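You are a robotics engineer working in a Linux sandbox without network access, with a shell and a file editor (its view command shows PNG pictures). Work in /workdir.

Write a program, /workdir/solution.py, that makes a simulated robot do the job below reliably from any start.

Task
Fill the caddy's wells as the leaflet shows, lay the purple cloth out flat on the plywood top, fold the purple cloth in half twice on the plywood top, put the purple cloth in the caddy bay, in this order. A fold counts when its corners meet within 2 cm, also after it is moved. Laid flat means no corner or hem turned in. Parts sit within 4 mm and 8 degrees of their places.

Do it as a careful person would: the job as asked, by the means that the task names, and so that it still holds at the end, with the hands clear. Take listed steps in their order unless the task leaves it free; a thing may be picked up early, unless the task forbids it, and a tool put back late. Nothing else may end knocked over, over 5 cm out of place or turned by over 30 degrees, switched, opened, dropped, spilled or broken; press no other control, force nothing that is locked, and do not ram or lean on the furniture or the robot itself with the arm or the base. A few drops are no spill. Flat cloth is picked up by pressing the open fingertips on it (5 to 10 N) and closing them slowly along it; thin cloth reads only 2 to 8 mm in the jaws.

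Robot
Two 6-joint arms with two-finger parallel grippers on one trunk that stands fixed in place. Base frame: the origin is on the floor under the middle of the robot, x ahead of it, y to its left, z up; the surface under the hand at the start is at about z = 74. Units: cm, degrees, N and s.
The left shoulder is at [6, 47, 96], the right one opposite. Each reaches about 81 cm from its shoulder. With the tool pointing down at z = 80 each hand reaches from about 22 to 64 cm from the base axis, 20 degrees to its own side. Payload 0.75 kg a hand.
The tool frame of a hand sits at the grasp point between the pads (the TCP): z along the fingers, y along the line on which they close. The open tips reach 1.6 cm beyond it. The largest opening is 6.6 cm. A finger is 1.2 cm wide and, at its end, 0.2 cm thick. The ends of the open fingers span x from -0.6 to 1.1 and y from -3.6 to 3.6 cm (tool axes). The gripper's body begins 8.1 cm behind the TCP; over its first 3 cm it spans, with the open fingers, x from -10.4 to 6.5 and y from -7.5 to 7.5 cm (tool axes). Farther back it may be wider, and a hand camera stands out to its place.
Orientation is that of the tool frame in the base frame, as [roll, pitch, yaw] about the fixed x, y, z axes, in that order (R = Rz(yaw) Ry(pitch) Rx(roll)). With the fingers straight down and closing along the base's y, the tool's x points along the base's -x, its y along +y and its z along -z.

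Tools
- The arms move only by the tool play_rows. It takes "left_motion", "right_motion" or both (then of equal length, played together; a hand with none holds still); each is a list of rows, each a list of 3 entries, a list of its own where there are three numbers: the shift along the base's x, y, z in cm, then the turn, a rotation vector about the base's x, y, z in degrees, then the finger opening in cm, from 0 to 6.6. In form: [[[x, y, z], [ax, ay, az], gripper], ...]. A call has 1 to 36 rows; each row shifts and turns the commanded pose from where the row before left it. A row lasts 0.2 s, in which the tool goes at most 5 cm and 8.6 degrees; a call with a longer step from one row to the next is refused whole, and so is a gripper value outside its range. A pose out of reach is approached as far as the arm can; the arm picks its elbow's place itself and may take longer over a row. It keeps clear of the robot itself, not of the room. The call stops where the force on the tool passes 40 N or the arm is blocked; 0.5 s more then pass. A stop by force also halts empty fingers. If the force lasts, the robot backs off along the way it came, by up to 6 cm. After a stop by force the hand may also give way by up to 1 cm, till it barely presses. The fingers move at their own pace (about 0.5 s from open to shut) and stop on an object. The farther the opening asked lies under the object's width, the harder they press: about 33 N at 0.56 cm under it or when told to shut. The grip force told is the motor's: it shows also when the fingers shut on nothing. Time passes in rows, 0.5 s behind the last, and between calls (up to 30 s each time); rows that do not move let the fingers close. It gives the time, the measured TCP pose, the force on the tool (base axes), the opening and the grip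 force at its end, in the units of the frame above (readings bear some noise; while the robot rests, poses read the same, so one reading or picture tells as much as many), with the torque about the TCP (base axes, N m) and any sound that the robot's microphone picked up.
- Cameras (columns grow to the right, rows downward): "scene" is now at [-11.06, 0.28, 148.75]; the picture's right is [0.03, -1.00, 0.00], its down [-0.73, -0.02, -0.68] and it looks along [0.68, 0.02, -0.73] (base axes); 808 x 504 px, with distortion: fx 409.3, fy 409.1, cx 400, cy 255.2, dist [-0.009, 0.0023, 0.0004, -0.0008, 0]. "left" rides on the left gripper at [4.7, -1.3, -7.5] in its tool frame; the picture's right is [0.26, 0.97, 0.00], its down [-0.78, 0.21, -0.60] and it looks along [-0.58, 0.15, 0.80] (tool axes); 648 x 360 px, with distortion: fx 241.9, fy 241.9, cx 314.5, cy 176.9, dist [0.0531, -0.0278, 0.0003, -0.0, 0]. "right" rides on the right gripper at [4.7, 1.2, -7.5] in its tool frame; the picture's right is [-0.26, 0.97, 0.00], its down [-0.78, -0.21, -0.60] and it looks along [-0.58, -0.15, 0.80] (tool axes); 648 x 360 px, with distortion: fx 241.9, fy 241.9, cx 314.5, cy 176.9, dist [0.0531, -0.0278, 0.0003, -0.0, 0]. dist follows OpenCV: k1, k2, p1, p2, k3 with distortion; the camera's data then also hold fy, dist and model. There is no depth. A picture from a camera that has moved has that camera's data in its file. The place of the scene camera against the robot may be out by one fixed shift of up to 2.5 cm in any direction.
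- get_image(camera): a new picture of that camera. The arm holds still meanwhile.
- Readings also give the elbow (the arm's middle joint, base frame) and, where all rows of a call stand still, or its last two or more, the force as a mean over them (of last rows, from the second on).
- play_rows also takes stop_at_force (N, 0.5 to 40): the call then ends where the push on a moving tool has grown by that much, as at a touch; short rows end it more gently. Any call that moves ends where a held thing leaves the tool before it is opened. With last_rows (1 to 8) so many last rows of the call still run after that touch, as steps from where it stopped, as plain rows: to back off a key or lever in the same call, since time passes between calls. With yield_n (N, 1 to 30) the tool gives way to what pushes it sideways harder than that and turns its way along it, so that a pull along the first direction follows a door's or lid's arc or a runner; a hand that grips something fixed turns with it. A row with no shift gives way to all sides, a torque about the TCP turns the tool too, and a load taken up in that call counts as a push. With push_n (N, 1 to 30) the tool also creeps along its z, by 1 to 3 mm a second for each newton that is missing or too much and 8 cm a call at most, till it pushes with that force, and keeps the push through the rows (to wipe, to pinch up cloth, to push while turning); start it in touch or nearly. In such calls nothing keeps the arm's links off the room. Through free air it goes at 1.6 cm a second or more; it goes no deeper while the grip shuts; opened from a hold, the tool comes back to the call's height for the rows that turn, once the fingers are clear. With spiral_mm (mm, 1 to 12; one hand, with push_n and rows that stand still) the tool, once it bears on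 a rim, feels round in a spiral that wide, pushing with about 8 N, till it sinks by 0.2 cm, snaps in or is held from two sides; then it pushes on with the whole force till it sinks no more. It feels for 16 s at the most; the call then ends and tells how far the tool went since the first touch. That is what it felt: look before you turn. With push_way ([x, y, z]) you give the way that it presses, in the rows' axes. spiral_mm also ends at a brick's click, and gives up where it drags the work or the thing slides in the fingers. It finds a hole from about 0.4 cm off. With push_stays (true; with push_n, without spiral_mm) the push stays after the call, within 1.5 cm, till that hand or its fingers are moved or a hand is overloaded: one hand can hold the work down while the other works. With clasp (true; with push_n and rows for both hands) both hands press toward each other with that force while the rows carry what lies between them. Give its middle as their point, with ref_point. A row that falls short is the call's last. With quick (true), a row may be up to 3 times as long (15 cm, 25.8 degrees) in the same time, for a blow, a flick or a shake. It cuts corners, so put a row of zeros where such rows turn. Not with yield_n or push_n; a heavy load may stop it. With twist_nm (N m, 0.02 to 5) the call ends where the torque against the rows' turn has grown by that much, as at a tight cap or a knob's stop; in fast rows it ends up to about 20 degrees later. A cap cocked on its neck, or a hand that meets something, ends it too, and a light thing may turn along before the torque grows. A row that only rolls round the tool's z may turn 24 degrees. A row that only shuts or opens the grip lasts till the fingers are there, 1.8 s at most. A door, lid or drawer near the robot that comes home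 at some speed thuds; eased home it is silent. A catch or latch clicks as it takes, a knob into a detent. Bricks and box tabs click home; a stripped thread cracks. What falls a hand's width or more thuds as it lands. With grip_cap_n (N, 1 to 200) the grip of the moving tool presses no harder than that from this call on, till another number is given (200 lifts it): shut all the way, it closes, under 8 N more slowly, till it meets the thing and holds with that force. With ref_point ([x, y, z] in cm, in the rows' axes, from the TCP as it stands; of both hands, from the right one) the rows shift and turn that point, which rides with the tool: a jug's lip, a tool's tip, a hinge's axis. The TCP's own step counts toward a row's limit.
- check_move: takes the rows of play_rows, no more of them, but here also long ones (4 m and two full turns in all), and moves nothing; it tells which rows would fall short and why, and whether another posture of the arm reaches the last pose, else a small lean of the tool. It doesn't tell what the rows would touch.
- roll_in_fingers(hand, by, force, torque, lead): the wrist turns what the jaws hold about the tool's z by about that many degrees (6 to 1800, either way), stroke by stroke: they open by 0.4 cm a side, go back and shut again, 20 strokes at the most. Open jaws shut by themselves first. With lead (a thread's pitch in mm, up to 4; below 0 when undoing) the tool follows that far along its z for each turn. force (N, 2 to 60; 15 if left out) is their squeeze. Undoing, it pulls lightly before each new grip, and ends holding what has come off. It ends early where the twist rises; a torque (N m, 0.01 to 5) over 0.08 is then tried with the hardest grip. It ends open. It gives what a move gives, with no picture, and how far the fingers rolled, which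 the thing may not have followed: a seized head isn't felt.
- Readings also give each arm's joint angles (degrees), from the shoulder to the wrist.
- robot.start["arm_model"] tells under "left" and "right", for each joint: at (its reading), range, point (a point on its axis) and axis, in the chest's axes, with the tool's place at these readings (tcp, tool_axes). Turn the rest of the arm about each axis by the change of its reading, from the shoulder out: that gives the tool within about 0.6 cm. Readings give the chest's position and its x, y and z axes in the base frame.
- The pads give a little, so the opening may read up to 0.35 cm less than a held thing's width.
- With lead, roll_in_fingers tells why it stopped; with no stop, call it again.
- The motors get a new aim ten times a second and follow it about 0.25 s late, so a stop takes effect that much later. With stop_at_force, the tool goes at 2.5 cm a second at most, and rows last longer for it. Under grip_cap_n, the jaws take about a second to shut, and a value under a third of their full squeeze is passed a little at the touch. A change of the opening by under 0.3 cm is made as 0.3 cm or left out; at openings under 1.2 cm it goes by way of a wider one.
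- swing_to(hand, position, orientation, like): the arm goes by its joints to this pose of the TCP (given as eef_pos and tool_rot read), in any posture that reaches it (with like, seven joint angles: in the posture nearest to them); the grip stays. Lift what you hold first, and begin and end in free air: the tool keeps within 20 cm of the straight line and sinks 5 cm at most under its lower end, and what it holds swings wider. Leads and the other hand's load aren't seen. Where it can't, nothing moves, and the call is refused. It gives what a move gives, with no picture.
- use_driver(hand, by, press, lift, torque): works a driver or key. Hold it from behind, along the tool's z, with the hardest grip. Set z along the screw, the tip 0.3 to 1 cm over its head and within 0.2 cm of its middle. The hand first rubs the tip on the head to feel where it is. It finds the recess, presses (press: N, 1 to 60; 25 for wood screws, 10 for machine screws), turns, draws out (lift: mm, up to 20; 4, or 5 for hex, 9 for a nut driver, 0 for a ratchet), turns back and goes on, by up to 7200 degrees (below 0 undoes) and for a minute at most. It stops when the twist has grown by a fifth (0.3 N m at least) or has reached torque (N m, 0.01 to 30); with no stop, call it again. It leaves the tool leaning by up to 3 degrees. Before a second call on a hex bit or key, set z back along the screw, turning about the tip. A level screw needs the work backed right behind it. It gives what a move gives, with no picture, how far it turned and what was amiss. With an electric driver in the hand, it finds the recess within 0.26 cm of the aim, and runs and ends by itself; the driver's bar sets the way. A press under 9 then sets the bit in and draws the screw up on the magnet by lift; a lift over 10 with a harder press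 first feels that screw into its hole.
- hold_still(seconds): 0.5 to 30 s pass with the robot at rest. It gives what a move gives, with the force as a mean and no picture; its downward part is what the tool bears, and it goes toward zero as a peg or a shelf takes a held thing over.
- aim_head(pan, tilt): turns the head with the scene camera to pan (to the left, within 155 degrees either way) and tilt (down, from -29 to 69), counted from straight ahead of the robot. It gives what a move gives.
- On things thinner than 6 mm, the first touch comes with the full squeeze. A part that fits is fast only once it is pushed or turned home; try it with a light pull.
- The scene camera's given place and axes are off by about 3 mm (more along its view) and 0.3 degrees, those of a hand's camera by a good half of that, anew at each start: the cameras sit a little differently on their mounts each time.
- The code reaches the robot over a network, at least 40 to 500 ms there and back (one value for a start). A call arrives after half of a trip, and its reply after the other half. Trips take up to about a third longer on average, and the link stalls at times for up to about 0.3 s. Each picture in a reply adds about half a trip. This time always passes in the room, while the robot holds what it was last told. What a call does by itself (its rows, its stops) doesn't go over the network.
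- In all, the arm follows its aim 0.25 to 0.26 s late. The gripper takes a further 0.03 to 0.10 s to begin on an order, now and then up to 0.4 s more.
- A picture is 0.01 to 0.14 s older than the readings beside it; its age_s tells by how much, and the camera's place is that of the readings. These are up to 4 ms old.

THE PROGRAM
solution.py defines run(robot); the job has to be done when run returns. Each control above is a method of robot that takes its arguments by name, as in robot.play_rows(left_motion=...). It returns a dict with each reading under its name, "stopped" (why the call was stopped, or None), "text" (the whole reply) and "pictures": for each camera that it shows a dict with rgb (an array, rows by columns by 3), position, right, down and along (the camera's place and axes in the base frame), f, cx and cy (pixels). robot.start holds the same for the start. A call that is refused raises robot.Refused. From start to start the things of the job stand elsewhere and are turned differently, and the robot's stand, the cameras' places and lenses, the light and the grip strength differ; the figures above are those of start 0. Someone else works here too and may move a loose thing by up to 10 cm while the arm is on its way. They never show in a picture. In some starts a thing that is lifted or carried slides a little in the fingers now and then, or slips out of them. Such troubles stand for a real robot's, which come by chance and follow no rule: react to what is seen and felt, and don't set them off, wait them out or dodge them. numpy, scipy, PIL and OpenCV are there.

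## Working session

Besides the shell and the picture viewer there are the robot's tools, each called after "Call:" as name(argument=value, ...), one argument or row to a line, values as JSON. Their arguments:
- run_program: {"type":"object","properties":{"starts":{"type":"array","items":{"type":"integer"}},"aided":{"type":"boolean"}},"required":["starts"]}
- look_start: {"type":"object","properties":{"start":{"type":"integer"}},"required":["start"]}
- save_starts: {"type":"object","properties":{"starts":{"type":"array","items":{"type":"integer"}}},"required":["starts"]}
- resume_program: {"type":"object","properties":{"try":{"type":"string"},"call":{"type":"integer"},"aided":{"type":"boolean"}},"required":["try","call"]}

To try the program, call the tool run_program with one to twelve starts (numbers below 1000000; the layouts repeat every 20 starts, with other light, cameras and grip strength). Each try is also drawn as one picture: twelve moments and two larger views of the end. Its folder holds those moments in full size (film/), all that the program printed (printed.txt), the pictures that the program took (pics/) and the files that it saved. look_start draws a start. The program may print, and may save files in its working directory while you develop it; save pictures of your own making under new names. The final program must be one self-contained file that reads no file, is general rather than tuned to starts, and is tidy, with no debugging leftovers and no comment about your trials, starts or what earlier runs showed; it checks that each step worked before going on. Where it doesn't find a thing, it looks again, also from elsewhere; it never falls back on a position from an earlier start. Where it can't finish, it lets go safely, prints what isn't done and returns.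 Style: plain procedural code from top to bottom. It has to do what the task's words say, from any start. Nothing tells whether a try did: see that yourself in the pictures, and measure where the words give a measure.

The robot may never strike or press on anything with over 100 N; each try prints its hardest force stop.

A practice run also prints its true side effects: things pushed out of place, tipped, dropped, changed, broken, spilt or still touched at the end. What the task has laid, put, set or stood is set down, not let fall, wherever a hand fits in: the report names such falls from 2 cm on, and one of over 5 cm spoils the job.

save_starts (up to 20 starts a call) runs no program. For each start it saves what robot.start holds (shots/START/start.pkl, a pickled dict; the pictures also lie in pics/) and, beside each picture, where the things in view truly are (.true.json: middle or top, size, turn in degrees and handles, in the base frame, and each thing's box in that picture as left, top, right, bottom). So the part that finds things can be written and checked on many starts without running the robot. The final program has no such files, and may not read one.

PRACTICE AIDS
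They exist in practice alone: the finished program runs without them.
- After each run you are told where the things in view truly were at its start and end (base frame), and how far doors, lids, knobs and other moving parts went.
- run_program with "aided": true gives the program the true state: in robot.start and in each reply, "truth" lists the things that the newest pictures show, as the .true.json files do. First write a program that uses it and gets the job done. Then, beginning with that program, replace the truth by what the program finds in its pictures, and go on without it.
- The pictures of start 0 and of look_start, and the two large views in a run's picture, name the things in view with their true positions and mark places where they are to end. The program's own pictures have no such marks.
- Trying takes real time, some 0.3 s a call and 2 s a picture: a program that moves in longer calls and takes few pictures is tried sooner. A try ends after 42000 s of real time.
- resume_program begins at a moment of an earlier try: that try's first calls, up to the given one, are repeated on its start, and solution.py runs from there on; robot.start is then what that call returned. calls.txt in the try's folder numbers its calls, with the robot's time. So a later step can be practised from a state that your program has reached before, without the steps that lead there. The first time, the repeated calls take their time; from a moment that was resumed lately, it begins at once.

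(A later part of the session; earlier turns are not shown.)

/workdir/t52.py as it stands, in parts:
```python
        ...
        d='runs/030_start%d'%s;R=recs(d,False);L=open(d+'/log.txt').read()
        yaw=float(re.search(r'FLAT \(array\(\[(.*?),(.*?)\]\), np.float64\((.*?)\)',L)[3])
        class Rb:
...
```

Call:
run_program(
  starts=[62,61,67,64,72,66],
  aided=true,
)

```text
start 62: the program ran to its end; ended at 883 s after 424 calls; force stops 0; side effects: none; picture: runs/036_start62/film.png
truly, at the start (base frame, cm): wax tin middle [60.1, -22.1, 76.4], turned 41.0 degrees; pocket lube can middle [63.3, -10.5, 79.6], turned -146.0 degrees; tyre sealant bottle middle [37.9, -22.1, 78.6], turned 34.0 degrees; chrome polish bottle middle [51.4, -28.2, 78.9], turned 168.0 degrees; visor spray bottle middle [44.4, -35.3, 79.0], turned 24.0 degrees; touch-up paint bottle middle [33.4, -30.0, 77.4], turned -111.0 degrees; spare bulb case middle [28.4, -26.4, 76.9], turned 8.0 degrees; purple cloth middle [45.5, 37.0, 76.0], its own corners [[40.5, 36.5, 74.1], [46.9, 29.7, 74.1], [47.5, 31.3, 77.4], [48.8, 49.8, 74.1]], 23% lying open; plywood top top [56.0, 10.0, 74.0], turned -90.0 degrees; caddy bay top [34.6, 0.0, 74.4], turned -90.0 degrees; care kit caddy middle [41.0, 0.0, 75.5], turned -90.0 degrees
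truly, at the end (base frame, cm): wax tin middle [53.9, 6.3, 76.8], turned 131.0 degrees; pocket lube can middle [54.2, -0.9, 80.0], turned -130.0 degrees; tyre sealant bottle middle [54.0, -7.4, 79.0], turned 0.0 degrees; chrome polish bottle middle [47.5, 6.7, 79.3], turned -89.0 degrees; visor spray bottle middle [47.7, 0.7, 79.4], turned 38.0 degrees; touch-up paint bottle middle [47.7, -3.8, 77.8], turned -81.0 degrees; spare bulb case middle [47.7, -8.1, 77.3], turned -90.0 degrees; purple cloth middle [34.5, 0.3, 74.8], its own corners [[28.0, 6.9, 75.3], [27.5, 7.3, 75.0], [27.5, 7.5, 75.2], [29.2, 5.7, 74.8]], 27% lying open; plywood top top [56.0, 10.0, 74.0], turned -90.0 degrees; caddy bay top [34.6, 0.0, 74.4], turned -90.0 degrees
Done.

start 61: the program ran to its end; ended at 960 s after 460 calls; force stops 0; side effects: none; picture: runs/036_start61/film.png
truly, at the start (base frame, cm): wax tin middle [49.6, -29.5, 76.4], turned -86.0 degrees; pocket lube can middle [69.6, -33.7, 79.6], turned -148.0 degrees; tyre sealant bottle middle [36.4, -26.4, 78.6], turned -109.0 degrees; chrome polish bottle middle [53.6, -41.4, 78.9], turned -84.0 degrees; visor spray bottle middle [41.5, -46.8, 79.0], turned -127.0 degrees; touch-up paint bottle middle [40.9, -34.1, 77.4], turned -115.0 degrees; spare bulb case middle [65.3, -26.2, 76.9], turned -170.0 degrees; purple cloth middle [45.6, 29.3, 76.3], its own corners [[40.9, 27.5, 74.1], [48.2, 20.4, 74.1], [40.1, 25.0, 78.2], [50.5, 41.7, 74.3]], 21% lying open; plywood top top [66.0, 0.0, 74.0], turned -90.0 degrees; caddy bay top [44.6, -10.0, 74.4], turned -90.0 degrees; care kit caddy middle [51.0, -10.0, 75.5], turned -90.0 degrees
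truly, at the end (base frame, cm): wax tin middle [64.0, -3.6, 76.8], turned 4.0 degrees; pocket lube can middle [64.1, -10.8, 80.0], turned -134.0 degrees; tyre sealant bottle middle [64.1, -17.3, 79.0], turned -90.0 degrees; chrome polish bottle middle [57.7, -3.1, 79.3], turned -89.0 degrees; visor spray bottle middle [57.9, -9.2, 79.4], turned -22.0 degrees; touch-up paint bottle middle [57.9, -13.8, 77.8], turned -71.0 degrees; spare bulb case middle [57.8, -18.0, 77.3], turned -90.0 degrees; purple cloth middle [44.3, -9.8, 74.8], its own corners [[37.7, -2.7, 75.8], [40.3, -5.5, 74.8], [37.8, -2.4, 74.9], [37.8, -2.8, 74.5]], 27% lying open; plywood top top [66.0, 0.0, 74.0], turned -90.0 degrees; caddy bay top [44.7, -9.8, 74.4], turned -90.0 degrees
Done.

start 67: the program ran to its end; ended at 460 s after 284 calls; force stops 0; side effects: none; picture: runs/036_start67/film.png
truly, at the start (base frame, cm): wax tin middle [64.3, -21.5, 76.4], turned -116.0 degrees; pocket lube can middle [44.5, -26.3, 79.6], turned 109.0 degrees; tyre sealant bottle middle [23.4, -43.3, 78.6], turned 64.0 degrees; chrome polish bottle middle [44.2, -39.4, 78.9], turned -116.0 degrees; visor spray bottle middle [35.0, -20.8, 79.0], turned -67.0 degrees; touch-up paint bottle middle [36.5, -29.7, 77.4], turned 4.0 degrees; spare bulb case middle [22.9, -28.9, 76.9], turned -113.0 degrees; purple cloth middle [36.8, 22.0, 76.5], its own corners [[32.2, 20.3, 74.1], [37.4, 11.9, 74.1], [31.1, 18.4, 77.7], [40.7, 33.4, 74.1]], 20% lying open; plywood top top [51.0, 5.0, 74.0], turned -90.0 degrees; caddy bay top [29.6, -5.0, 74.4], turned -90.0 degrees; care kit caddy middle [36.0, -5.0, 75.5], turned -90.0 degrees; leaflet middle [68.5, 5.8, 87.3], turned -94.0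 degrees
truly, at the end (base frame, cm): wax tin middle [49.2, 1.9, 76.8], turned -86.0 degrees; pocket lube can middle [49.8, -5.2, 80.0], turned 124.0 degrees; tyre sealant bottle middle [49.7, -10.3, 80.4], turned 180.0 degrees; chrome polish bottle middle [43.1, 2.3, 79.3], turned -90.0 degrees; visor spray bottle middle [43.4, -3.7, 79.4], turned -62.0 degrees; touch-up paint bottle middle [43.3, -8.3, 77.8], turned 48.0 degrees; spare bulb case middle [43.3, -12.7, 77.3], turned 90.0 degrees; purple cloth middle [36.8, 22.0, 76.5], its own corners [[32.2, 20.3, 74.1], [37.4, 11.9, 74.1], [31.1, 18.4, 77.7], [40.7, 33.4, 74.1]], 20% lying open; plywood top top [51.0, 5.0, 74.0], turned -90.0 degrees; caddy bay top [30.1, -4.5, 74.4], turned -90.0 degrees
Not done: the cloth is untouched, and these parts are not in their wells: green

start 64: the program ran to its end; ended at 613 s after 340 calls; force stops 0; side effects: none; picture: runs/036_start64/film.png
truly, at the start (base frame, cm): wax tin middle [48.7, -23.3, 76.4], turned -123.0 degrees; pocket lube can middle [60.2, -28.7, 79.6], turned -139.0 degrees; tyre sealant bottle middle [34.4, -43.0, 78.6], turned -73.0 degrees; chrome polish bottle middle [41.8, -32.4, 78.9], turned 102.0 degrees; visor spray bottle middle [36.8, -23.8, 79.0], turned 19.0 degrees; touch-up paint bottle middle [60.8, -21.6, 77.4], turned 4.0 degrees; spare bulb case middle [42.4, -41.9, 76.9], turned 158.0 degrees; purple cloth middle [45.1, 33.6, 75.9], its own corners [[40.6, 33.2, 74.1], [46.2, 25.1, 74.1], [39.3, 28.9, 77.4], [52.1, 44.9, 74.1]], 22% lying open; plywood top top [61.0, 5.0, 74.0], turned -90.0 degrees; caddy bay top [39.6, -5.0, 74.4], turned -90.0 degrees; care kit caddy middle [46.0, -5.0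, 75.5], turned -90.0 degrees
truly, at the end (base frame, cm): wax tin middle [59.0, 1.4, 76.8], turned -3.0 degrees; pocket lube can middle [59.3, -5.8, 80.0], turned -123.0 degrees; tyre sealant bottle middle [59.1, -12.3, 79.0], turned -90.0 degrees; chrome polish bottle middle [52.7, 1.9, 79.3], turned 89.0 degrees; visor spray bottle middle [52.9, -4.3, 79.4], turned 4.0 degrees; touch-up paint bottle middle [53.0, -8.7, 77.8], turned 34.0 degrees; spare bulb case middle [52.8, -13.1, 77.3], turned 90.0 degrees; purple cloth middle [39.5, -4.8, 74.9], its own corners [[32.9, 2.6, 75.8], [33.2, 2.1, 75.7], [33.3, 2.7, 74.6], [32.6, 2.5, 74.5]], 26% lying open; plywood top top [61.0, 5.0, 74.0], turned -90.0 degrees; caddy bay top [39.6, -4.9, 74.4], turned -90.0 degrees
Done.

start 72: the program ran to its end; ended at 931 s after 425 calls; force stops 0; side effects: none; picture: runs/036_start72/film.png
truly, at the start (base frame, cm): wax tin middle [32.9, -47.6, 76.4], turned -18.0 degrees; pocket lube can middle [62.8, -32.0, 79.6], turned -22.0 degrees; tyre sealant bottle middle [39.6, -37.3, 78.6], turned 20.0 degrees; chrome polish bottle middle [47.2, -54.3, 78.9], turned -101.0 degrees; visor spray bottle middle [53.8, -36.8, 79.0], turned 116.0 degrees; touch-up paint bottle middle [52.0, -30.3, 77.4], turned 163.0 degrees; spare bulb case middle [53.5, -50.6, 76.9], turned 64.0 degrees; purple cloth middle [46.9, 21.9, 76.5], its own corners [[42.8, 20.6, 74.1], [48.3, 16.3, 74.1], [42.2, 22.2, 74.1], [49.3, 33.0, 74.1]], 21% lying open; plywood top top [61.0, -5.0, 74.0], turned -90.0 degrees; caddy bay top [39.6, -15.0, 74.4], turned -90.0 degrees; care kit caddy middle [46.0, -15.0, 75.5], turned -90.0 degrees
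truly, at the end (base frame, cm): wax tin middle [58.8, -8.5, 76.8], turned -32.0 degrees; pocket lube can middle [59.2, -15.7, 80.0], turned -5.0 degrees; tyre sealant bottle middle [59.3, -22.3, 79.0], turned 91.0 degrees; chrome polish bottle middle [52.6, -8.3, 79.3], turned -90.0 degrees; visor spray bottle middle [52.9, -14.1, 79.4], turned 41.0 degrees; touch-up paint bottle middle [52.8, -18.8, 77.8], turned -137.0 degrees; spare bulb case middle [52.7, -23.2, 77.3], turned 90.0 degrees; purple cloth middle [39.4, -15.1, 74.9], its own corners [[32.4, -8.4, 75.7], [34.2, -9.6, 75.8], [33.4, -7.6, 74.5], [33.7, -9.9, 74.5]], 26% lying open; plywood top top [61.0, -5.0, 74.0], turned -90.0 degrees; caddy bay top [39.6, -15.0, 74.4], turned -90.0 degrees
Done.

start 66: the program ran to its end; ended at 1081 s after 518 calls; force stops 2, the hardest at 47 N; side effects: none; picture: runs/036_start66/film.png
truly, at the start (base frame, cm): wax tin middle [41.9, -43.8, 76.4], turned 94.0 degrees; pocket lube can middle [32.0, -47.8, 79.6], turned 12.0 degrees; tyre sealant bottle middle [34.4, -38.2, 78.6], turned -178.0 degrees; chrome polish bottle middle [50.7, -43.6, 78.9], turned 71.0 degrees; visor spray bottle middle [65.9, -35.0, 79.0], turned 144.0 degrees; touch-up paint bottle middle [44.1, -53.9, 77.4], turned 45.0 degrees; spare bulb case middle [50.7, -36.0, 76.9], turned 78.0 degrees; purple cloth middle [42.4, 11.0, 76.1], its own corners [[38.2, 8.9, 74.1], [45.3, 1.6, 74.1], [37.3, 6.4, 77.3], [50.3, 18.9, 74.1]], 21% lying open; plywood top top [61.0, -10.0, 74.0], turned -90.0 degrees; caddy bay top [39.6, -20.0, 74.4], turned -90.0 degrees; care kit caddy middle [46.0, -20.0, 75.5], turned -90.0 degrees
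truly, at the end (base frame, cm): wax tin middle [58.9, -13.4, 76.8], turned 62.0 degrees; pocket lube can middle [59.4, -20.7, 80.0], turned 71.0 degrees; tyre sealant bottle middle [59.2, -27.2, 79.0], turned -90.0 degrees; chrome polish bottle middle [52.6, -13.1, 79.3], turned 90.0 degrees; visor spray bottle middle [52.8, -19.1, 79.4], turned -171.0 degrees; touch-up paint bottle middle [52.9, -23.6, 77.8], turned 135.0 degrees; spare bulb case middle [52.9, -28.0, 77.3], turned 89.0 degrees; purple cloth middle [39.2, -18.8, 74.7], its own corners [[32.5, -12.1, 75.7], [32.7, -11.4, 75.7], [32.6, -11.2, 74.7], [32.8, -11.6, 74.5]], 27% lying open; plywood top top [61.0, -10.0, 74.0], turned -90.0 degrees; caddy bay top [39.7, -19.9, 74.4], turned -90.0 degrees
Done.
```

```bash
cd /workdir; for s in 62 61 64 72 66; do echo == $s; grep -E "GAPS (flat|fold1|fold2|turned|shoved|bay)|STRIP|FLAT|hem |gathered \[|FLAPS (tent|laid 1)|DRIFT|STOPPED|LOOK AGAIN|measures|overhang" runs/036_start$s/log.txt | awk '/FLAT/{f=1} f' | sed -e 's/np.float64//g; s/array//g' | python3 -c "
import sys,re
for l in sys.stdin:
    l=re.sub(r'(\d+\.\d\d)\d+',r'\1',l.rstrip());l=re.sub(r'^\[(\d+) (\d+) \d+\]',r'\1 t\2',l).replace(', ',' ')
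    if 'GAPS' in l and not re.search('flat|fold1|fold2',l): l=l.split('[[')[0]
    print(l[:210])"; done
```

```text
== 62
328 t673 FLAT (([34.84 28.35]) (1.0))
328 t673 GAPS flat [29.3 29.1 29.4 29.7 41.7 41.4] [[19.9 42.3 74.1] [20.5 13.0 74.1] [50.2 13.6 74.3] [49.3 42.7 75.3]] top 75.3
330 t680 hem right -14.78 15.15 [-15.05 -14.86] width 29.93
332 t685 hem left -15.0 14.87 [14.9 14.99] width 29.86
337 t702 gathered [([35.0 42.0 74.22] 0.63 [-3.4 1.0 12.9]) ([35.79 16.26 74.8] 0.19 [-4.3 -9.3 14.3])]
340 t706 FLAPS tent 1 left tip [34.9 42.1 75.6] hold 0.2 A[-12.8 0.7 0.0] D[12.9 0.6 1.2] top 76.9
340 t706 FLAPS tent 1 right tip [35.6 15.7 75.5] hold 0.19 B[-13.0 -2.3 0.0] C[13.0 -2.2 0.1] top 76.9
341 t711 STOPPED ['left' 'right'] out of reach [(([52.5 43.5 92.2]) ([-14.4  -1.2  -2.7])) (([50.3 15.1 92.5]) ([2.  1.6 3.1]))]
343 t716 FLAPS laid 1 left tip [29.6 43.6 75.2] hold 0.2 A[12.4 0.6 0.0] D[13.2 0.0 1.4] top 76.5
343 t716 FLAPS laid 1 right tip [29.1 16.7 75.3] hold 0.19 B[13.0 -2.1 0.5] C[13.1 -2.2 0.7] top 76.5
348 t730 GAPS fold1 [29.6 29.1 1.7 0.2 29.7 29.0] [[42.0 44.1 74.1] [42.1 14.5 74.6] [42.2 14.4 74.8] [42.8 43.5 75.5]] top 75.5
350 t733 STRIP (([35.30 29.60 ]) (-1.94) ([15.31 30.07]))
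350 t733 measures [15.21 30.33]
357 t752 overhang 2.25 -1.21 seen 2.07
357 t752 GAPS shoved [29.6 29.2 1.9 0.2 29.7 29.1] 
369 t769 DRIFT [0.02 0.01]
377 t784 GAPS fold2 [1.1 2.0 1.6 0.2 1.1 1.9] [[41.5 45.8 74.6] [42.5 46.3 74.5] [42.5 46.2 74.7] [40.8 47.2 74.4]] top 75.9
377 t784 measures [15.41 15.4]
384 t802 GAPS turned [1.0 2.1 1.5 0.3 1.0 1.9] 
391 t819 GAPS turned [0.9 2.1 1.6 0.3 0.9 1.9] 
398 t836 overhang 2.12 -0.22 seen 2.01
398 t836 GAPS shoved [0.9 2.1 1.6 0.2 0.9 2.0] 
422 t876 GAPS bay [0.7 2.5 1.8 0.3 0.8 2.3] 
422 t876 measures [15.41 15.4]
== 61
367 t771 FLAT (([47.35 19.18]) (2.0))
367 t771 GAPS flat [27.3 29.5 29.1 28.0 41.0 39.5] [[32.4 33.2 74.7] [59.7 32.8 76.3] [62.2 5.0 74.7] [32.7 4.1 74.1]] top 76.3
369 t778 hem right -15.12 14.46 [-14.9 -14.79] width 29.57
371 t783 hem left -14.6 14.83 [14.75 14.76] width 29.42
374 t791 gathered [([47.4 32.98 74.2] 0.2 [-7.2 2.4 14.6]) ([48.17 7.01 74.63] 0.25 [-9.1 -10.2 13.5])]
377 t795 FLAPS tent 1 left tip [47.4 32.8 75.5] hold 0.2 A[-13.1 1.4 0.4] B[11.1 -1.1 2.2] top 77.0
377 t795 FLAPS tent 1 right tip [47.9 6.5 75.6] hold 0.25 C[11.9 -2.9 0.4] D[-13.1 -1.8 0.0] top 77.0
379 t803 FLAPS laid 1 left tip [33.0 34.0 75.0] hold 0.2 A[12.6 1.2 0.0] B[11.5 -0.9 2.4] top 76.5
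379 t803 FLAPS laid 1 right tip [33.2 7.5 75.3] hold 0.25 C[12.4 -2.4 0.4] D[12.6 -1.9 0.0] top 76.5
384 t820 GAPS fold1 [3.3 0.7 29.6 28.2 30.1 27.7] [[45.6 35.1 74.1] [44.5 33.1 76.5] [45.7 5.0 74.6] [45.8 5.5 74.1]] top 76.5
386 t824 STRIP (([39.02 20.14]) (-0.46) ([15.24  30.14]))
386 t824 measures [15.19 29.92]
393 t841 overhang 1.69 -1.52 seen 1.83
393 t841 GAPS shoved [3.5 0.6 29.5 28.4 29.9 28.0] 
405 t861 DRIFT [-0.0 -0.0]
413 t872 GAPS fold2 [4.0 0.6 1.5 3.6 1.0 3.5] [[47.7 35.5 75.4] [45.2 38.5 74.5] [47.7 35.9 74.5] [47.9 36.3 74.1]] top 75.8
413 t872 measures [15.42 15.57]
420 t890 GAPS turned [4.1 0.5 1.4 3.7 1.0 3.6] 
427 t905 GAPS turned [4.0 0.5 1.3 3.7 0.8 3.6] 
434 t920 overhang 2.14 -0.8 seen 2.05
434 t920 GAPS shoved [4.0 0.5 1.5 3.6 1.1 3.6] 
458 t954 GAPS bay [3.9 0.6 1.3 4.0 1.0 3.7] 
458 t954 measures [15.42 15.57]
== 64
247 t433 FLAT (([41.07 26.43]) (1.0))
247 t433 GAPS flat [29.3 29.3 28.9 29.6 41.7 41.1] [[55.7 41.2 74.1] [26.4 41.0 74.1] [26.5 11.4 74.1] [55.8 12.3 74.2]] top 74.9
249 t440 hem right -15.06 14.38 [-15.11 -14.8] width 29.45
251 t445 hem left -14.8 14.92 [14.9 14.76] width 29.72
254 t454 gathered [([41.44 40.15 74.27] 0.2 [-2.5 1.1 10.6]) ([41.8 14.16 74.5] 0.23 [-8.3 -11.7 14.9])]
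257 t458 FLAPS tent 1 left tip [41.3 40.1 75.5] hold 0.2 A[13.1 1.3 0.0] B[-13.2 1.4 0.0] top 77.3
257 t458 FLAPS tent 1 right tip [41.8 14.0 76.3] hold 0.23 C[-12.9 -2.4 0.0] D[12.7 -2.1 0.1] top 77.3
259 t465 FLAPS laid 1 left tip [29.2 41.2 75.0] hold 0.2 A[13.5 1.1 0.0] B[12.7 1.2 0.0] top 76.1
259 t465 FLAPS laid 1 right tip [28.9 14.7 75.2] hold 0.23 C[12.9 -2.1 0.2] D[13.3 -2.0 0.2] top 76.1
264 t479 GAPS fold1 [0.7 0.6 29.5 29.8 29.7 29.6] [[42.7 42.3 74.1] [42.0 42.4 74.1] [41.8 12.6 74.4] [42.3 12.8 74.2]] top 75.7
266 t482 STRIP (([35.41 27.63]) (-0.02) ([15.38 29.97]))
266 t482 measures [14.74 29.87]
273 t499 overhang 1.89 -1.44 seen 1.75
273 t499 GAPS shoved [0.7 0.5 29.1 29.3 29.3 29.2] 
285 t513 DRIFT [0.01 -0.03]
293 t526 GAPS fold2 [0.7 0.5 1.3 1.2 1.2 1.5] [[42.4 43.1 75.3] [41.7 43.3 75.3] [42.0 43.5 74.2] [42.5 43.7 74.1]] top 76.8
293 t526 measures [14.98 15.36]
300 t543 GAPS turned [0.7 0.6 1.3 1.0 1.2 1.5] 
307 t558 GAPS turned [0.6 0.6 1.2 1.0 1.1 1.3] 
314 t574 overhang 2.55 0.3 seen 2.43
314 t574 GAPS shoved [0.6 0.7 1.2 1.1 1.2 1.3] 
338 t607 GAPS bay [0.6 0.7 1.3 1.3 1.3 1.4] 
338 t607 measures [14.98 15.36]
== 72
326 t721 FLAT (([43.69 14.39]) (1.0))
326 t721 GAPS flat [28.2 29.5 28.6 29.4 41.9 40.0] [[28.7 28.9 74.1] [56.9 29.0 74.1] [58.6 -0.4 74.1] [29.1 0.3 74.3]] top 75.2
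328 t728 hem right -14.75 14.87 [-14.52 -14.93] width 29.63
330 t733 hem left -15.4 14.02 [14.49 14.55] width 29.42
334 t742 STOPPED ['left' 'right'] stopped in row 10 (left hand): the held thing left the tool; the commanded pose is now the [(([43.2 28.  75.9]) ([ 2.  -1.1  3. ])) (([44.5  2.2 76. ]) ([15.  18.8  0. ]))]
334 t742 gathered [([43.24 27.33 74.37] 0.88 [2.0 -1.1 3.0]) ([44.48 1.81 74.32] 0.83 [15.0 18.8 0.0])]
335 t744 FLAPS tent 1 left tip [43.2 27.5 75.8] hold 0.27 A[-12.7 1.9 0.0] B[12.9 0.6 0.0] top 77.3
335 t744 FLAPS tent 1 right tip [44.6 1.6 76.1] hold 0.24 C[11.0 -2.9 0.0] D[-13.2 -1.6 0.2] top 77.3
337 t751 FLAPS laid 1 left tip [28.8 28.6 75.1] hold 0.29 A[13.4 1.0 0.0] B[13.4 -0.1 0.2] top 76.2
337 t751 FLAPS laid 1 right tip [28.6 2.4 75.1] hold 0.24 C[10.9 -3.0 0.0] D[10.6 0.8 0.0] top 76.2
342 t769 GAPS fold1 [1.1 3.7 26.6 29.1 30.2 25.5] [[42.2 29.6 74.1] [42.2 28.5 74.3] [39.7 -0.5 74.1] [39.2 3.2 74.1]] top 75.6
344 t774 STRIP (([34.39 14.68]) (-2.84) ([15.07 30.39]))
344 t774 measures [15.27 30.31]
351 t792 overhang 1.81 -1.24 seen 2.03
351 t792 GAPS shoved [1.0 2.3 28.0 29.2 30.2 27.0] 
363 t808 DRIFT [0.0 -0.02]
371 t821 GAPS fold2 [2.5 2.2 3.0 2.0 1.2 1.5] [[43.2 30.5 74.9] [41.7 32.5 75.3] [42.4 31.0 74.2] [42.2 33.2 74.1]] top 76.3
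371 t821 measures [15.62 15.64]
378 t839 GAPS turned [2.7 2.3 2.9 2.1 1.3 1.5] 
385 t855 GAPS turned [2.8 2.2 2.8 2.3 1.3 1.5] 
392 t871 overhang 2.59 0.54 seen 2.43
392 t871 GAPS shoved [2.8 2.2 2.9 2.3 1.3 1.4] 
399 t886 overhang 2.3 0.36 seen 2.15
399 t886 GAPS shoved [2.8 2.1 2.8 2.2 1.3 1.4] 
423 t924 GAPS bay [2.2 2.3 2.3 2.5 1.8 1.4] 
423 t924 measures [15.62 15.64]
== 66
415 t860 FLAT (([43.47 11.28]) (0.0))
415 t860 GAPS flat [29.5 29.3 29.4 29.6 42.1 41.2] [[28.5 26.1 74.3] [58.0 25.9 74.1] [58.3 -3.7 74.1] [29.0 -3.3 74.1]] top 74.7
417 t866 hem right -14.6 15.04 [-14.61 -14.76] width 29.64
419 t871 hem left -15.08 14.8 [14.84 14.66] width 29.88
424 t887 gathered [([43.76 24.85 74.21] 0.64 [-4.5 2.2 14.2]) ([44.07 -1.96 74.7] 0.78 [-0.9 -0.5 14.5])]
426 t890 FLAPS tent 1 left tip [43.7 25.0 75.6] hold 0.23 A[-13.2 1.2 0.3] B[13.1 0.9 0.0] top 76.8
426 t890 FLAPS tent 1 right tip [44.0 -2.3 75.1] hold 0.23 C[13.0 -1.7 0.0] D[-13.2 -1.1 0.0] top 76.8
428 t897 FLAPS laid 1 left tip [28.6 26.0 75.0] hold 0.23 A[12.7 1.3 0.0] B[13.2 1.0 0.0] top 76.2
428 t897 FLAPS laid 1 right tip [28.8 -1.3 74.9] hold 0.23 C[13.4 -1.5 0.1] D[13.1 -1.1 0.0] top 76.2
433 t910 GAPS fold1 [0.6 0.5 29.5 29.6 29.9 29.2] [[41.3 27.3 74.1] [41.8 27.0 74.1] [42.4 -2.6 74.2] [42.1 -2.2 74.1]] top 75.3
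435 t914 STRIP (([35.03 12.30]) (0.87) ([15.14 30.12]))
435 t914 measures [15.0 30.12]
442 t933 overhang 2.08 -0.85 seen 2.0
442 t933 GAPS shoved [0.7 0.5 29.5 29.5 29.9 29.1] 
454 t949 DRIFT [0.0 -0.0]
462 t962 GAPS fold2 [0.6 0.5 1.8 1.3 1.6 1.5] [[42.5 26.1 75.6] [42.9 26.5 75.5] [43.2 26.6 74.2] [43.0 27.0 74.1]] top 75.9
462 t962 measures [15.22 15.55]
469 t980 GAPS turned [0.1 0.4 1.4 1.2 1.3 1.3] 
476 t997 GAPS turned [0.2 0.5 1.3 1.0 1.1 1.2] 
483 t1013 overhang 1.88 -0.67 seen 1.73
483 t1013 GAPS shoved [0.2 0.5 1.3 0.9 0.9 1.3] 
507 t1048 GAPS bay [0.4 0.9 1.4 0.5 0.6 1.4] 
516 t1074 GAPS bay [0.7 0.5 1.3 1.0 1.3 1.2] 
516 t1074 measures [15.22 15.55]
```

```bash
cd /workdir && awk '/plan green/{f=1} f' runs/036_start67/log.txt | sed -e "s/, 'caddy'.*//" | python3 -c "
import sys,re
for l in sys.stdin:
    l=re.sub(r'(\d+\.\d\d)\d+',r'\1',l.rstrip());l=re.sub(r'^\[(\d+) (\d+) \d+\]',r'\1 t\2',l).replace(', ',' ')
    if re.search('withdrawn|arrive|cross|at grasp',l): continue
    print(l[:190])" | head -120 | tail -n +12
```

```text
91 t155 closed 3.63 3.8
94 t159 load slipped? (59 0.69) (63 0.73) [-0.07 0.07 -0.18] [-0.06 0.17 0.0]
94 t159 load green [-0.07 0.07 -0.13] [-0.06 0.01 0.02] (59 0.69) ([0.21 -0.11 -0.05] 1 0)
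94 t159 sight [(71 0.82) (71 0.82)] caddy moved [-0.02 -0.01 0.0] -0.29 cam [0.0 0.0 -0.19]
97 t163 load slipped? (55 0.64) (62 0.71) [0.02 -0.01 -0.33] [-0.07 0.11 0.01]
97 t163 load green [-0.02 -0.0 0.02] [-0.05 0.03 0.05] (55 0.64) ([0.17 -0.09 -0.04] 1 0)
97 t163 sight [(46 0.49) (46 0.49)] caddy moved [0.05 0.05 0.0] -0.53 cam [-0.01 -0.01 -0.16]
97 t163 entry [0.19 0.29 1.25] [0.21 -0.05 0.24] true ([0.0 0.13 4.1] 1 0
98 t166 in by 0.8? 0.35 [2.9 2.0 7.9] true ([-0.1 -0.07 2.5] 1 0
99 t167 in by 1.3? 0.44 [1.9 1.4 9.9] true ([0.0 0.13 2.4] 4 0
100 t168 down? 1.13 [-0.3 2.8 11.6] true ([0.0 1.23 1.6] 19 -1
103 t172 sight [(58 0.68) (57 0.66)] caddy moved [-0.0 0.02 0.0] -0.02 cam [0.0 -0.0 -0.05]
103 t172 seated? green 38 0.48 true ([0.0 1.43 1.4] 24 0
105 t175 sight [(149 0.91) (148 0.91)] caddy moved [-0.05 -0.05 0.0] -0.05 cam [0.01 0.01 -0.04]
105 t175 seated? green 26 0.32 true ([0.0 1.43 1.4] 24 0
110 t181 track caddy [0.01 0.16 0.0] -0.14 224 0.75
110 t181 search red 1.0 False 1.12 [43.0 -39.5 74.0]
110 t181 search red 1.0 True 0.93 [41.29 -36.79 76.5]
110 t181 search teal 1.0 False 1.11 [34.0 -21.0 74.0]
110 t181 search teal 1.0 True 0.87 [31.84 -19.33 75.69]
110 t181 search green 1.0 False 0.99 [49.1 -11.2 74.0]
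110 t181 search green 1.0 True 1.02 [46.96 -12.89 75.9]
110 t181 search orange 1.0 False 0.96 [35.5 -30.0 74.0]
110 t181 search orange 1.0 True 0.88 [33.81 -29.3 75.24]
110 t181 search white 1.0 False 1.03 [22.0 -29.25 74.0]
110 t181 search white 1.0 True 0.95 [23.8 -31.3 76.1]
110 t181 search white 0.57 False 0.87 [71.75 28.5 74.0]
110 t181 search white 0.57 True 0.9 [70.2 28.25 76.1]
110 t181 search white 0.50 False 0.86 [62.5 26.6 74.0]
110 t181 search white 0.50 True 0.88 [60.7 26.25 76.1]
112 t187 sight [(151 0.92) (151 0.92)] caddy moved [-0.0 0.01 0.0] -0.04 cam [0.0 -0.0 -0.05]
112 t187 seated? green 22 0.28 true ([0.0 1.43 1.4] 24 0
112 t187 survey {'red': ([-0.2 0.01 0.0] 0 -4) 'teal': ([-0.0 -0.09 0.0] 0 0) 'orange': ([-0.0 -0.19 0.0] 0 0) 'white': ([0.1 -0.24 0.0] 0 -22) 'green': ([0.9 -0.29 -1.8] 24 15)}
112 t187 plan green {'cost': 3.88 'grasp': (6.25 8 90) 'turn': 0 'spot': None} least 0.39 2.46
114 t191 refine green [49.49 -9.99 73.96] 29.94 [(45 0.36)] 0.37 0.7
119 t199 track caddy [0.01 0.15 0.0] -0.13 217 0.81
119 t199 search red 1.0 False 1.11 [43.0 -39.5 74.0]
119 t199 search red 1.0 True 0.94 [41.29 -37.04 76.5]
119 t199 search teal 1.0 False 1.11 [34.0 -21.0 74.0]
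119 t199 search teal 1.0 True 0.87 [31.92 -19.5 75.69]
119 t199 search green 1.0 False 0.99 [49.25 -11.25 74.0]
119 t199 search green 1.0 True 1.02 [46.81 -12.94 75.9]
119 t199 search orange 1.0 False 0.96 [35.5 -30.0 74.0]
119 t199 search orange 1.0 True 0.88 [33.81 -29.3 75.24]
119 t199 search white 1.0 False 1.04 [22.0 -29.5 74.0]
119 t199 search white 1.0 True 0.96 [24.05 -31.55 76.1]
119 t199 search white 0.57 False 0.87 [71.75 28.5 74.0]
119 t199 search white 0.57 True 0.9 [70.2 28.25 76.1]
119 t199 search white 0.5 False 0.86 [62.5 26.6 74.0]
119 t199 search white 0.5 True 0.88 [60.7 26.25 76.1]
121 t205 sight [(150 0.91) (150 0.91)] caddy moved [-0.01 0.01 0.0] -0.03 cam [0.0 -0.0 -0.04]
121 t205 seated? green 29 0.36 true ([0.0 1.43 1.4] 24 0
121 t205 survey {'red': ([-0.2 0.01 0.0] 0 -4) 'teal': ([-0.0 -0.09 0.0] 0 0) 'orange': ([-0.0 -0.19 0.0] 0 0) 'white': ([0.1 -0.49 0.0] 0 -22) 'green': ([1.05 -0.34 -1.8] 24 15)}
121 t205 plan green {'cost': 3.93 'grasp': (4.39 8 90) 'turn': 0 'spot': None} least 0.39 2.46
123 t209 refine green [49.45 -10.07 74.0] 27.84 [(33 0.27)] 0.37 0.7
128 t217 track caddy [0.03 0.14 0.0] -0.13 218 0.82
128 t217 search red 1.0 False 1.12 [43.0 -39.5 74.0]
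128 t217 search red 1.0 True 0.93 [41.29 -37.04 76.5]
128 t217 search teal 1.0 False 1.11 [34.0 -21.0 74.0]
128 t217 search teal 1.0 True 0.87 [31.92 -19.5 75.69]
128 t217 search green 1.0 False 0.99 [49.1 -11.2 74.0]
128 t217 search green 1.0 True 1.02 [46.56 -12.82 75.9]
128 t217 search orange 1.0 False 0.96 [35.5 -30.0 74.0]
128 t217 search orange 1.0 True 0.87 [33.81 -29.3 75.24]
128 t217 search white 1.0 False 1.04 [22.0 -29.5 74.0]
128 t217 search white 1.0 True 0.96 [24.05 -31.55 76.1]
128 t217 search white 0.57 False 0.87 [71.75 28.5 74.0]
128 t217 search white 0.57 True 0.9 [70.2 28.25 76.1]
128 t217 search white 0.5 False 0.86 [62.5 26.6 74.0]
128 t217 search white 0.5 True 0.88 [60.7 26.25 76.1]
130 t222 sight [(152 0.91) (152 0.91)] caddy moved [0.01 -0.02 0.0] -0.08 cam [-0.0 0.0 -0.05]
130 t222 seated? green 20 0.25 true ([0.0 1.43 1.4] 24 0
130 t222 survey {'red': ([-0.2 0.01 0.0] 0 -4) 'teal': ([-0.0 -0.09 0.0] 0 0) 'orange': ([-0.0 -0.19 0.0] 0 0) 'white': ([0.1 -0.49 0.0] 0 -22) 'green': ([0.9 -0.29 -1.8] 24 15)}
130 t222 plan green {'cost': 3.88 'grasp': (6.25 8 90) 'turn': 0 'spot': None} least 0.39 2.46
132 t226 refine green [49.59 -10.06 73.98] 36.19 [(37 0.30)] 0.37 0.67
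137 t234 track caddy [0.02 0.16 0.0] -0.14 217 0.81
137 t234 search red 1.0 False 1.11 [43.0 -39.5 74.0]
137 t234 search red 1.0 True 0.93 [41.29 -37.04 76.5]
137 t234 search teal 1.0 False 1.11 [34.0 -21.0 74.0]
137 t234 search teal 1.0 True 0.86 [31.84 -19.33 75.69]
137 t234 search green 1.0 False 0.99 [49.14 -11.29 74.0]
137 t234 search green 1.0 True 1.02 [46.72 -12.86 75.9]
137 t234 search orange 1.0 False 0.96 [35.5 -30.0 74.0]
137 t234 search orange 1.0 True 0.88 [33.81 -29.3 75.24]
137 t234 search white 1.0 False 1.04 [22.25 -29.5 74.0]
137 t234 search white 1.0 True 0.96 [24.05 -31.55 76.1]
137 t234 search white 0.55 False 0.87 [71.75 28.5 74.0]
137 t234 search white 0.55 True 0.9 [70.2 28.25 76.1]
137 t234 search white 0.47 False 0.86 [62.5 26.6 74.0]
137 t234 search white 0.47 True 0.88 [60.7 26.25 76.1]
139 t240 sight [(149 0.91) (149 0.91)] caddy moved [-0.01 -0.01 0.0] -0.05 cam [0.0 0.0 -0.07]
139 t240 seated? green 29 0.36 true ([0.0 1.43 1.4] 24 0
139 t240 survey {'red': ([-0.2 0.01 0.0] 0 -4) 'teal': ([-0.0 -0.09 0.0] 0 0) 'orange': ([-0.0 -0.19 0.0] 0 0) 'white': ([0.35 -0.49 0.0] 0 -22) 'green': ([0.94 -0.38 -1.8] 24 30)}
139 t240 plan red {'cost': 3.90 'grasp': (5.00 24 180) 'turn': 180 'spot': None} least 0.02 2.89
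141 t244 refine red [43.04 -39.73 74.04] 153.57 [(112 0.88)] 0.55 0.92
143 t246 refine red [43.02 -39.73 74.07] 153.55 [(111 0.88)] 0.53 0.92
143 t246 approached red ([-0.2 -0.23 0.07] 0 0)
145 t249 closed 4.93 5.0
148 t255 load slipped? (43 0.47) (47 0.51) [0.26 0.07 -0.47] [0.08 -0.05 -0.03]
148 t255 load red [-0.02 0.1 0.02] [0.13 -0.0 -0.03] (43 0.47) ([-0.08 -0.06 0.56] 2 0)
148 t255 sight [(114 0.91) (113 0.91)] caddy moved [0.04 0.09 0.0] -0.06 cam [-0.01 -0.01 0.09]
151 t259 load slipped? (42 0.46) (53 0.56) [0.25 0.03 -0.47] [0.15 -0.04 -0.05]
151 t259 load red [0.02 0.02 -0.06] [0.12 -0.05 -0.02] (42 0.46) ([-0.01 -0.11 0.49] 2 0)
151 t259 sight [(208 0.89) (208 0.89)] caddy moved [0.05 0.01 0.0] -0.01 cam [-0.01 -0.0 0.05]
151 t259 entry [-0.02 -0.1 0.9] [-0.05 -0.07 -0.32] true ([-0.01 -0.11 2.9] 2 0
152 t262 in by 0.8? 1.17 [-3.6 -2.6 13.9] true ([-0.01 0.09 2.4] 3 0
155 t265 load slipped? (52 0.57) (89 0.94) [0.26 0.02 -0.41] [-0.07 -2.69 -0.07]
155 t265 load red [0.26 0.02 -0.41] [-0.07 -2.69 -0.07] (89 0.94) ([-0.0 -0.08 0.04] 2 0)
155 t265 sight [(209 0.89) (209 0.89)] caddy moved [0.1 0.11 0.0] -0.06 cam [-0.01 -0.02 0.06]
```

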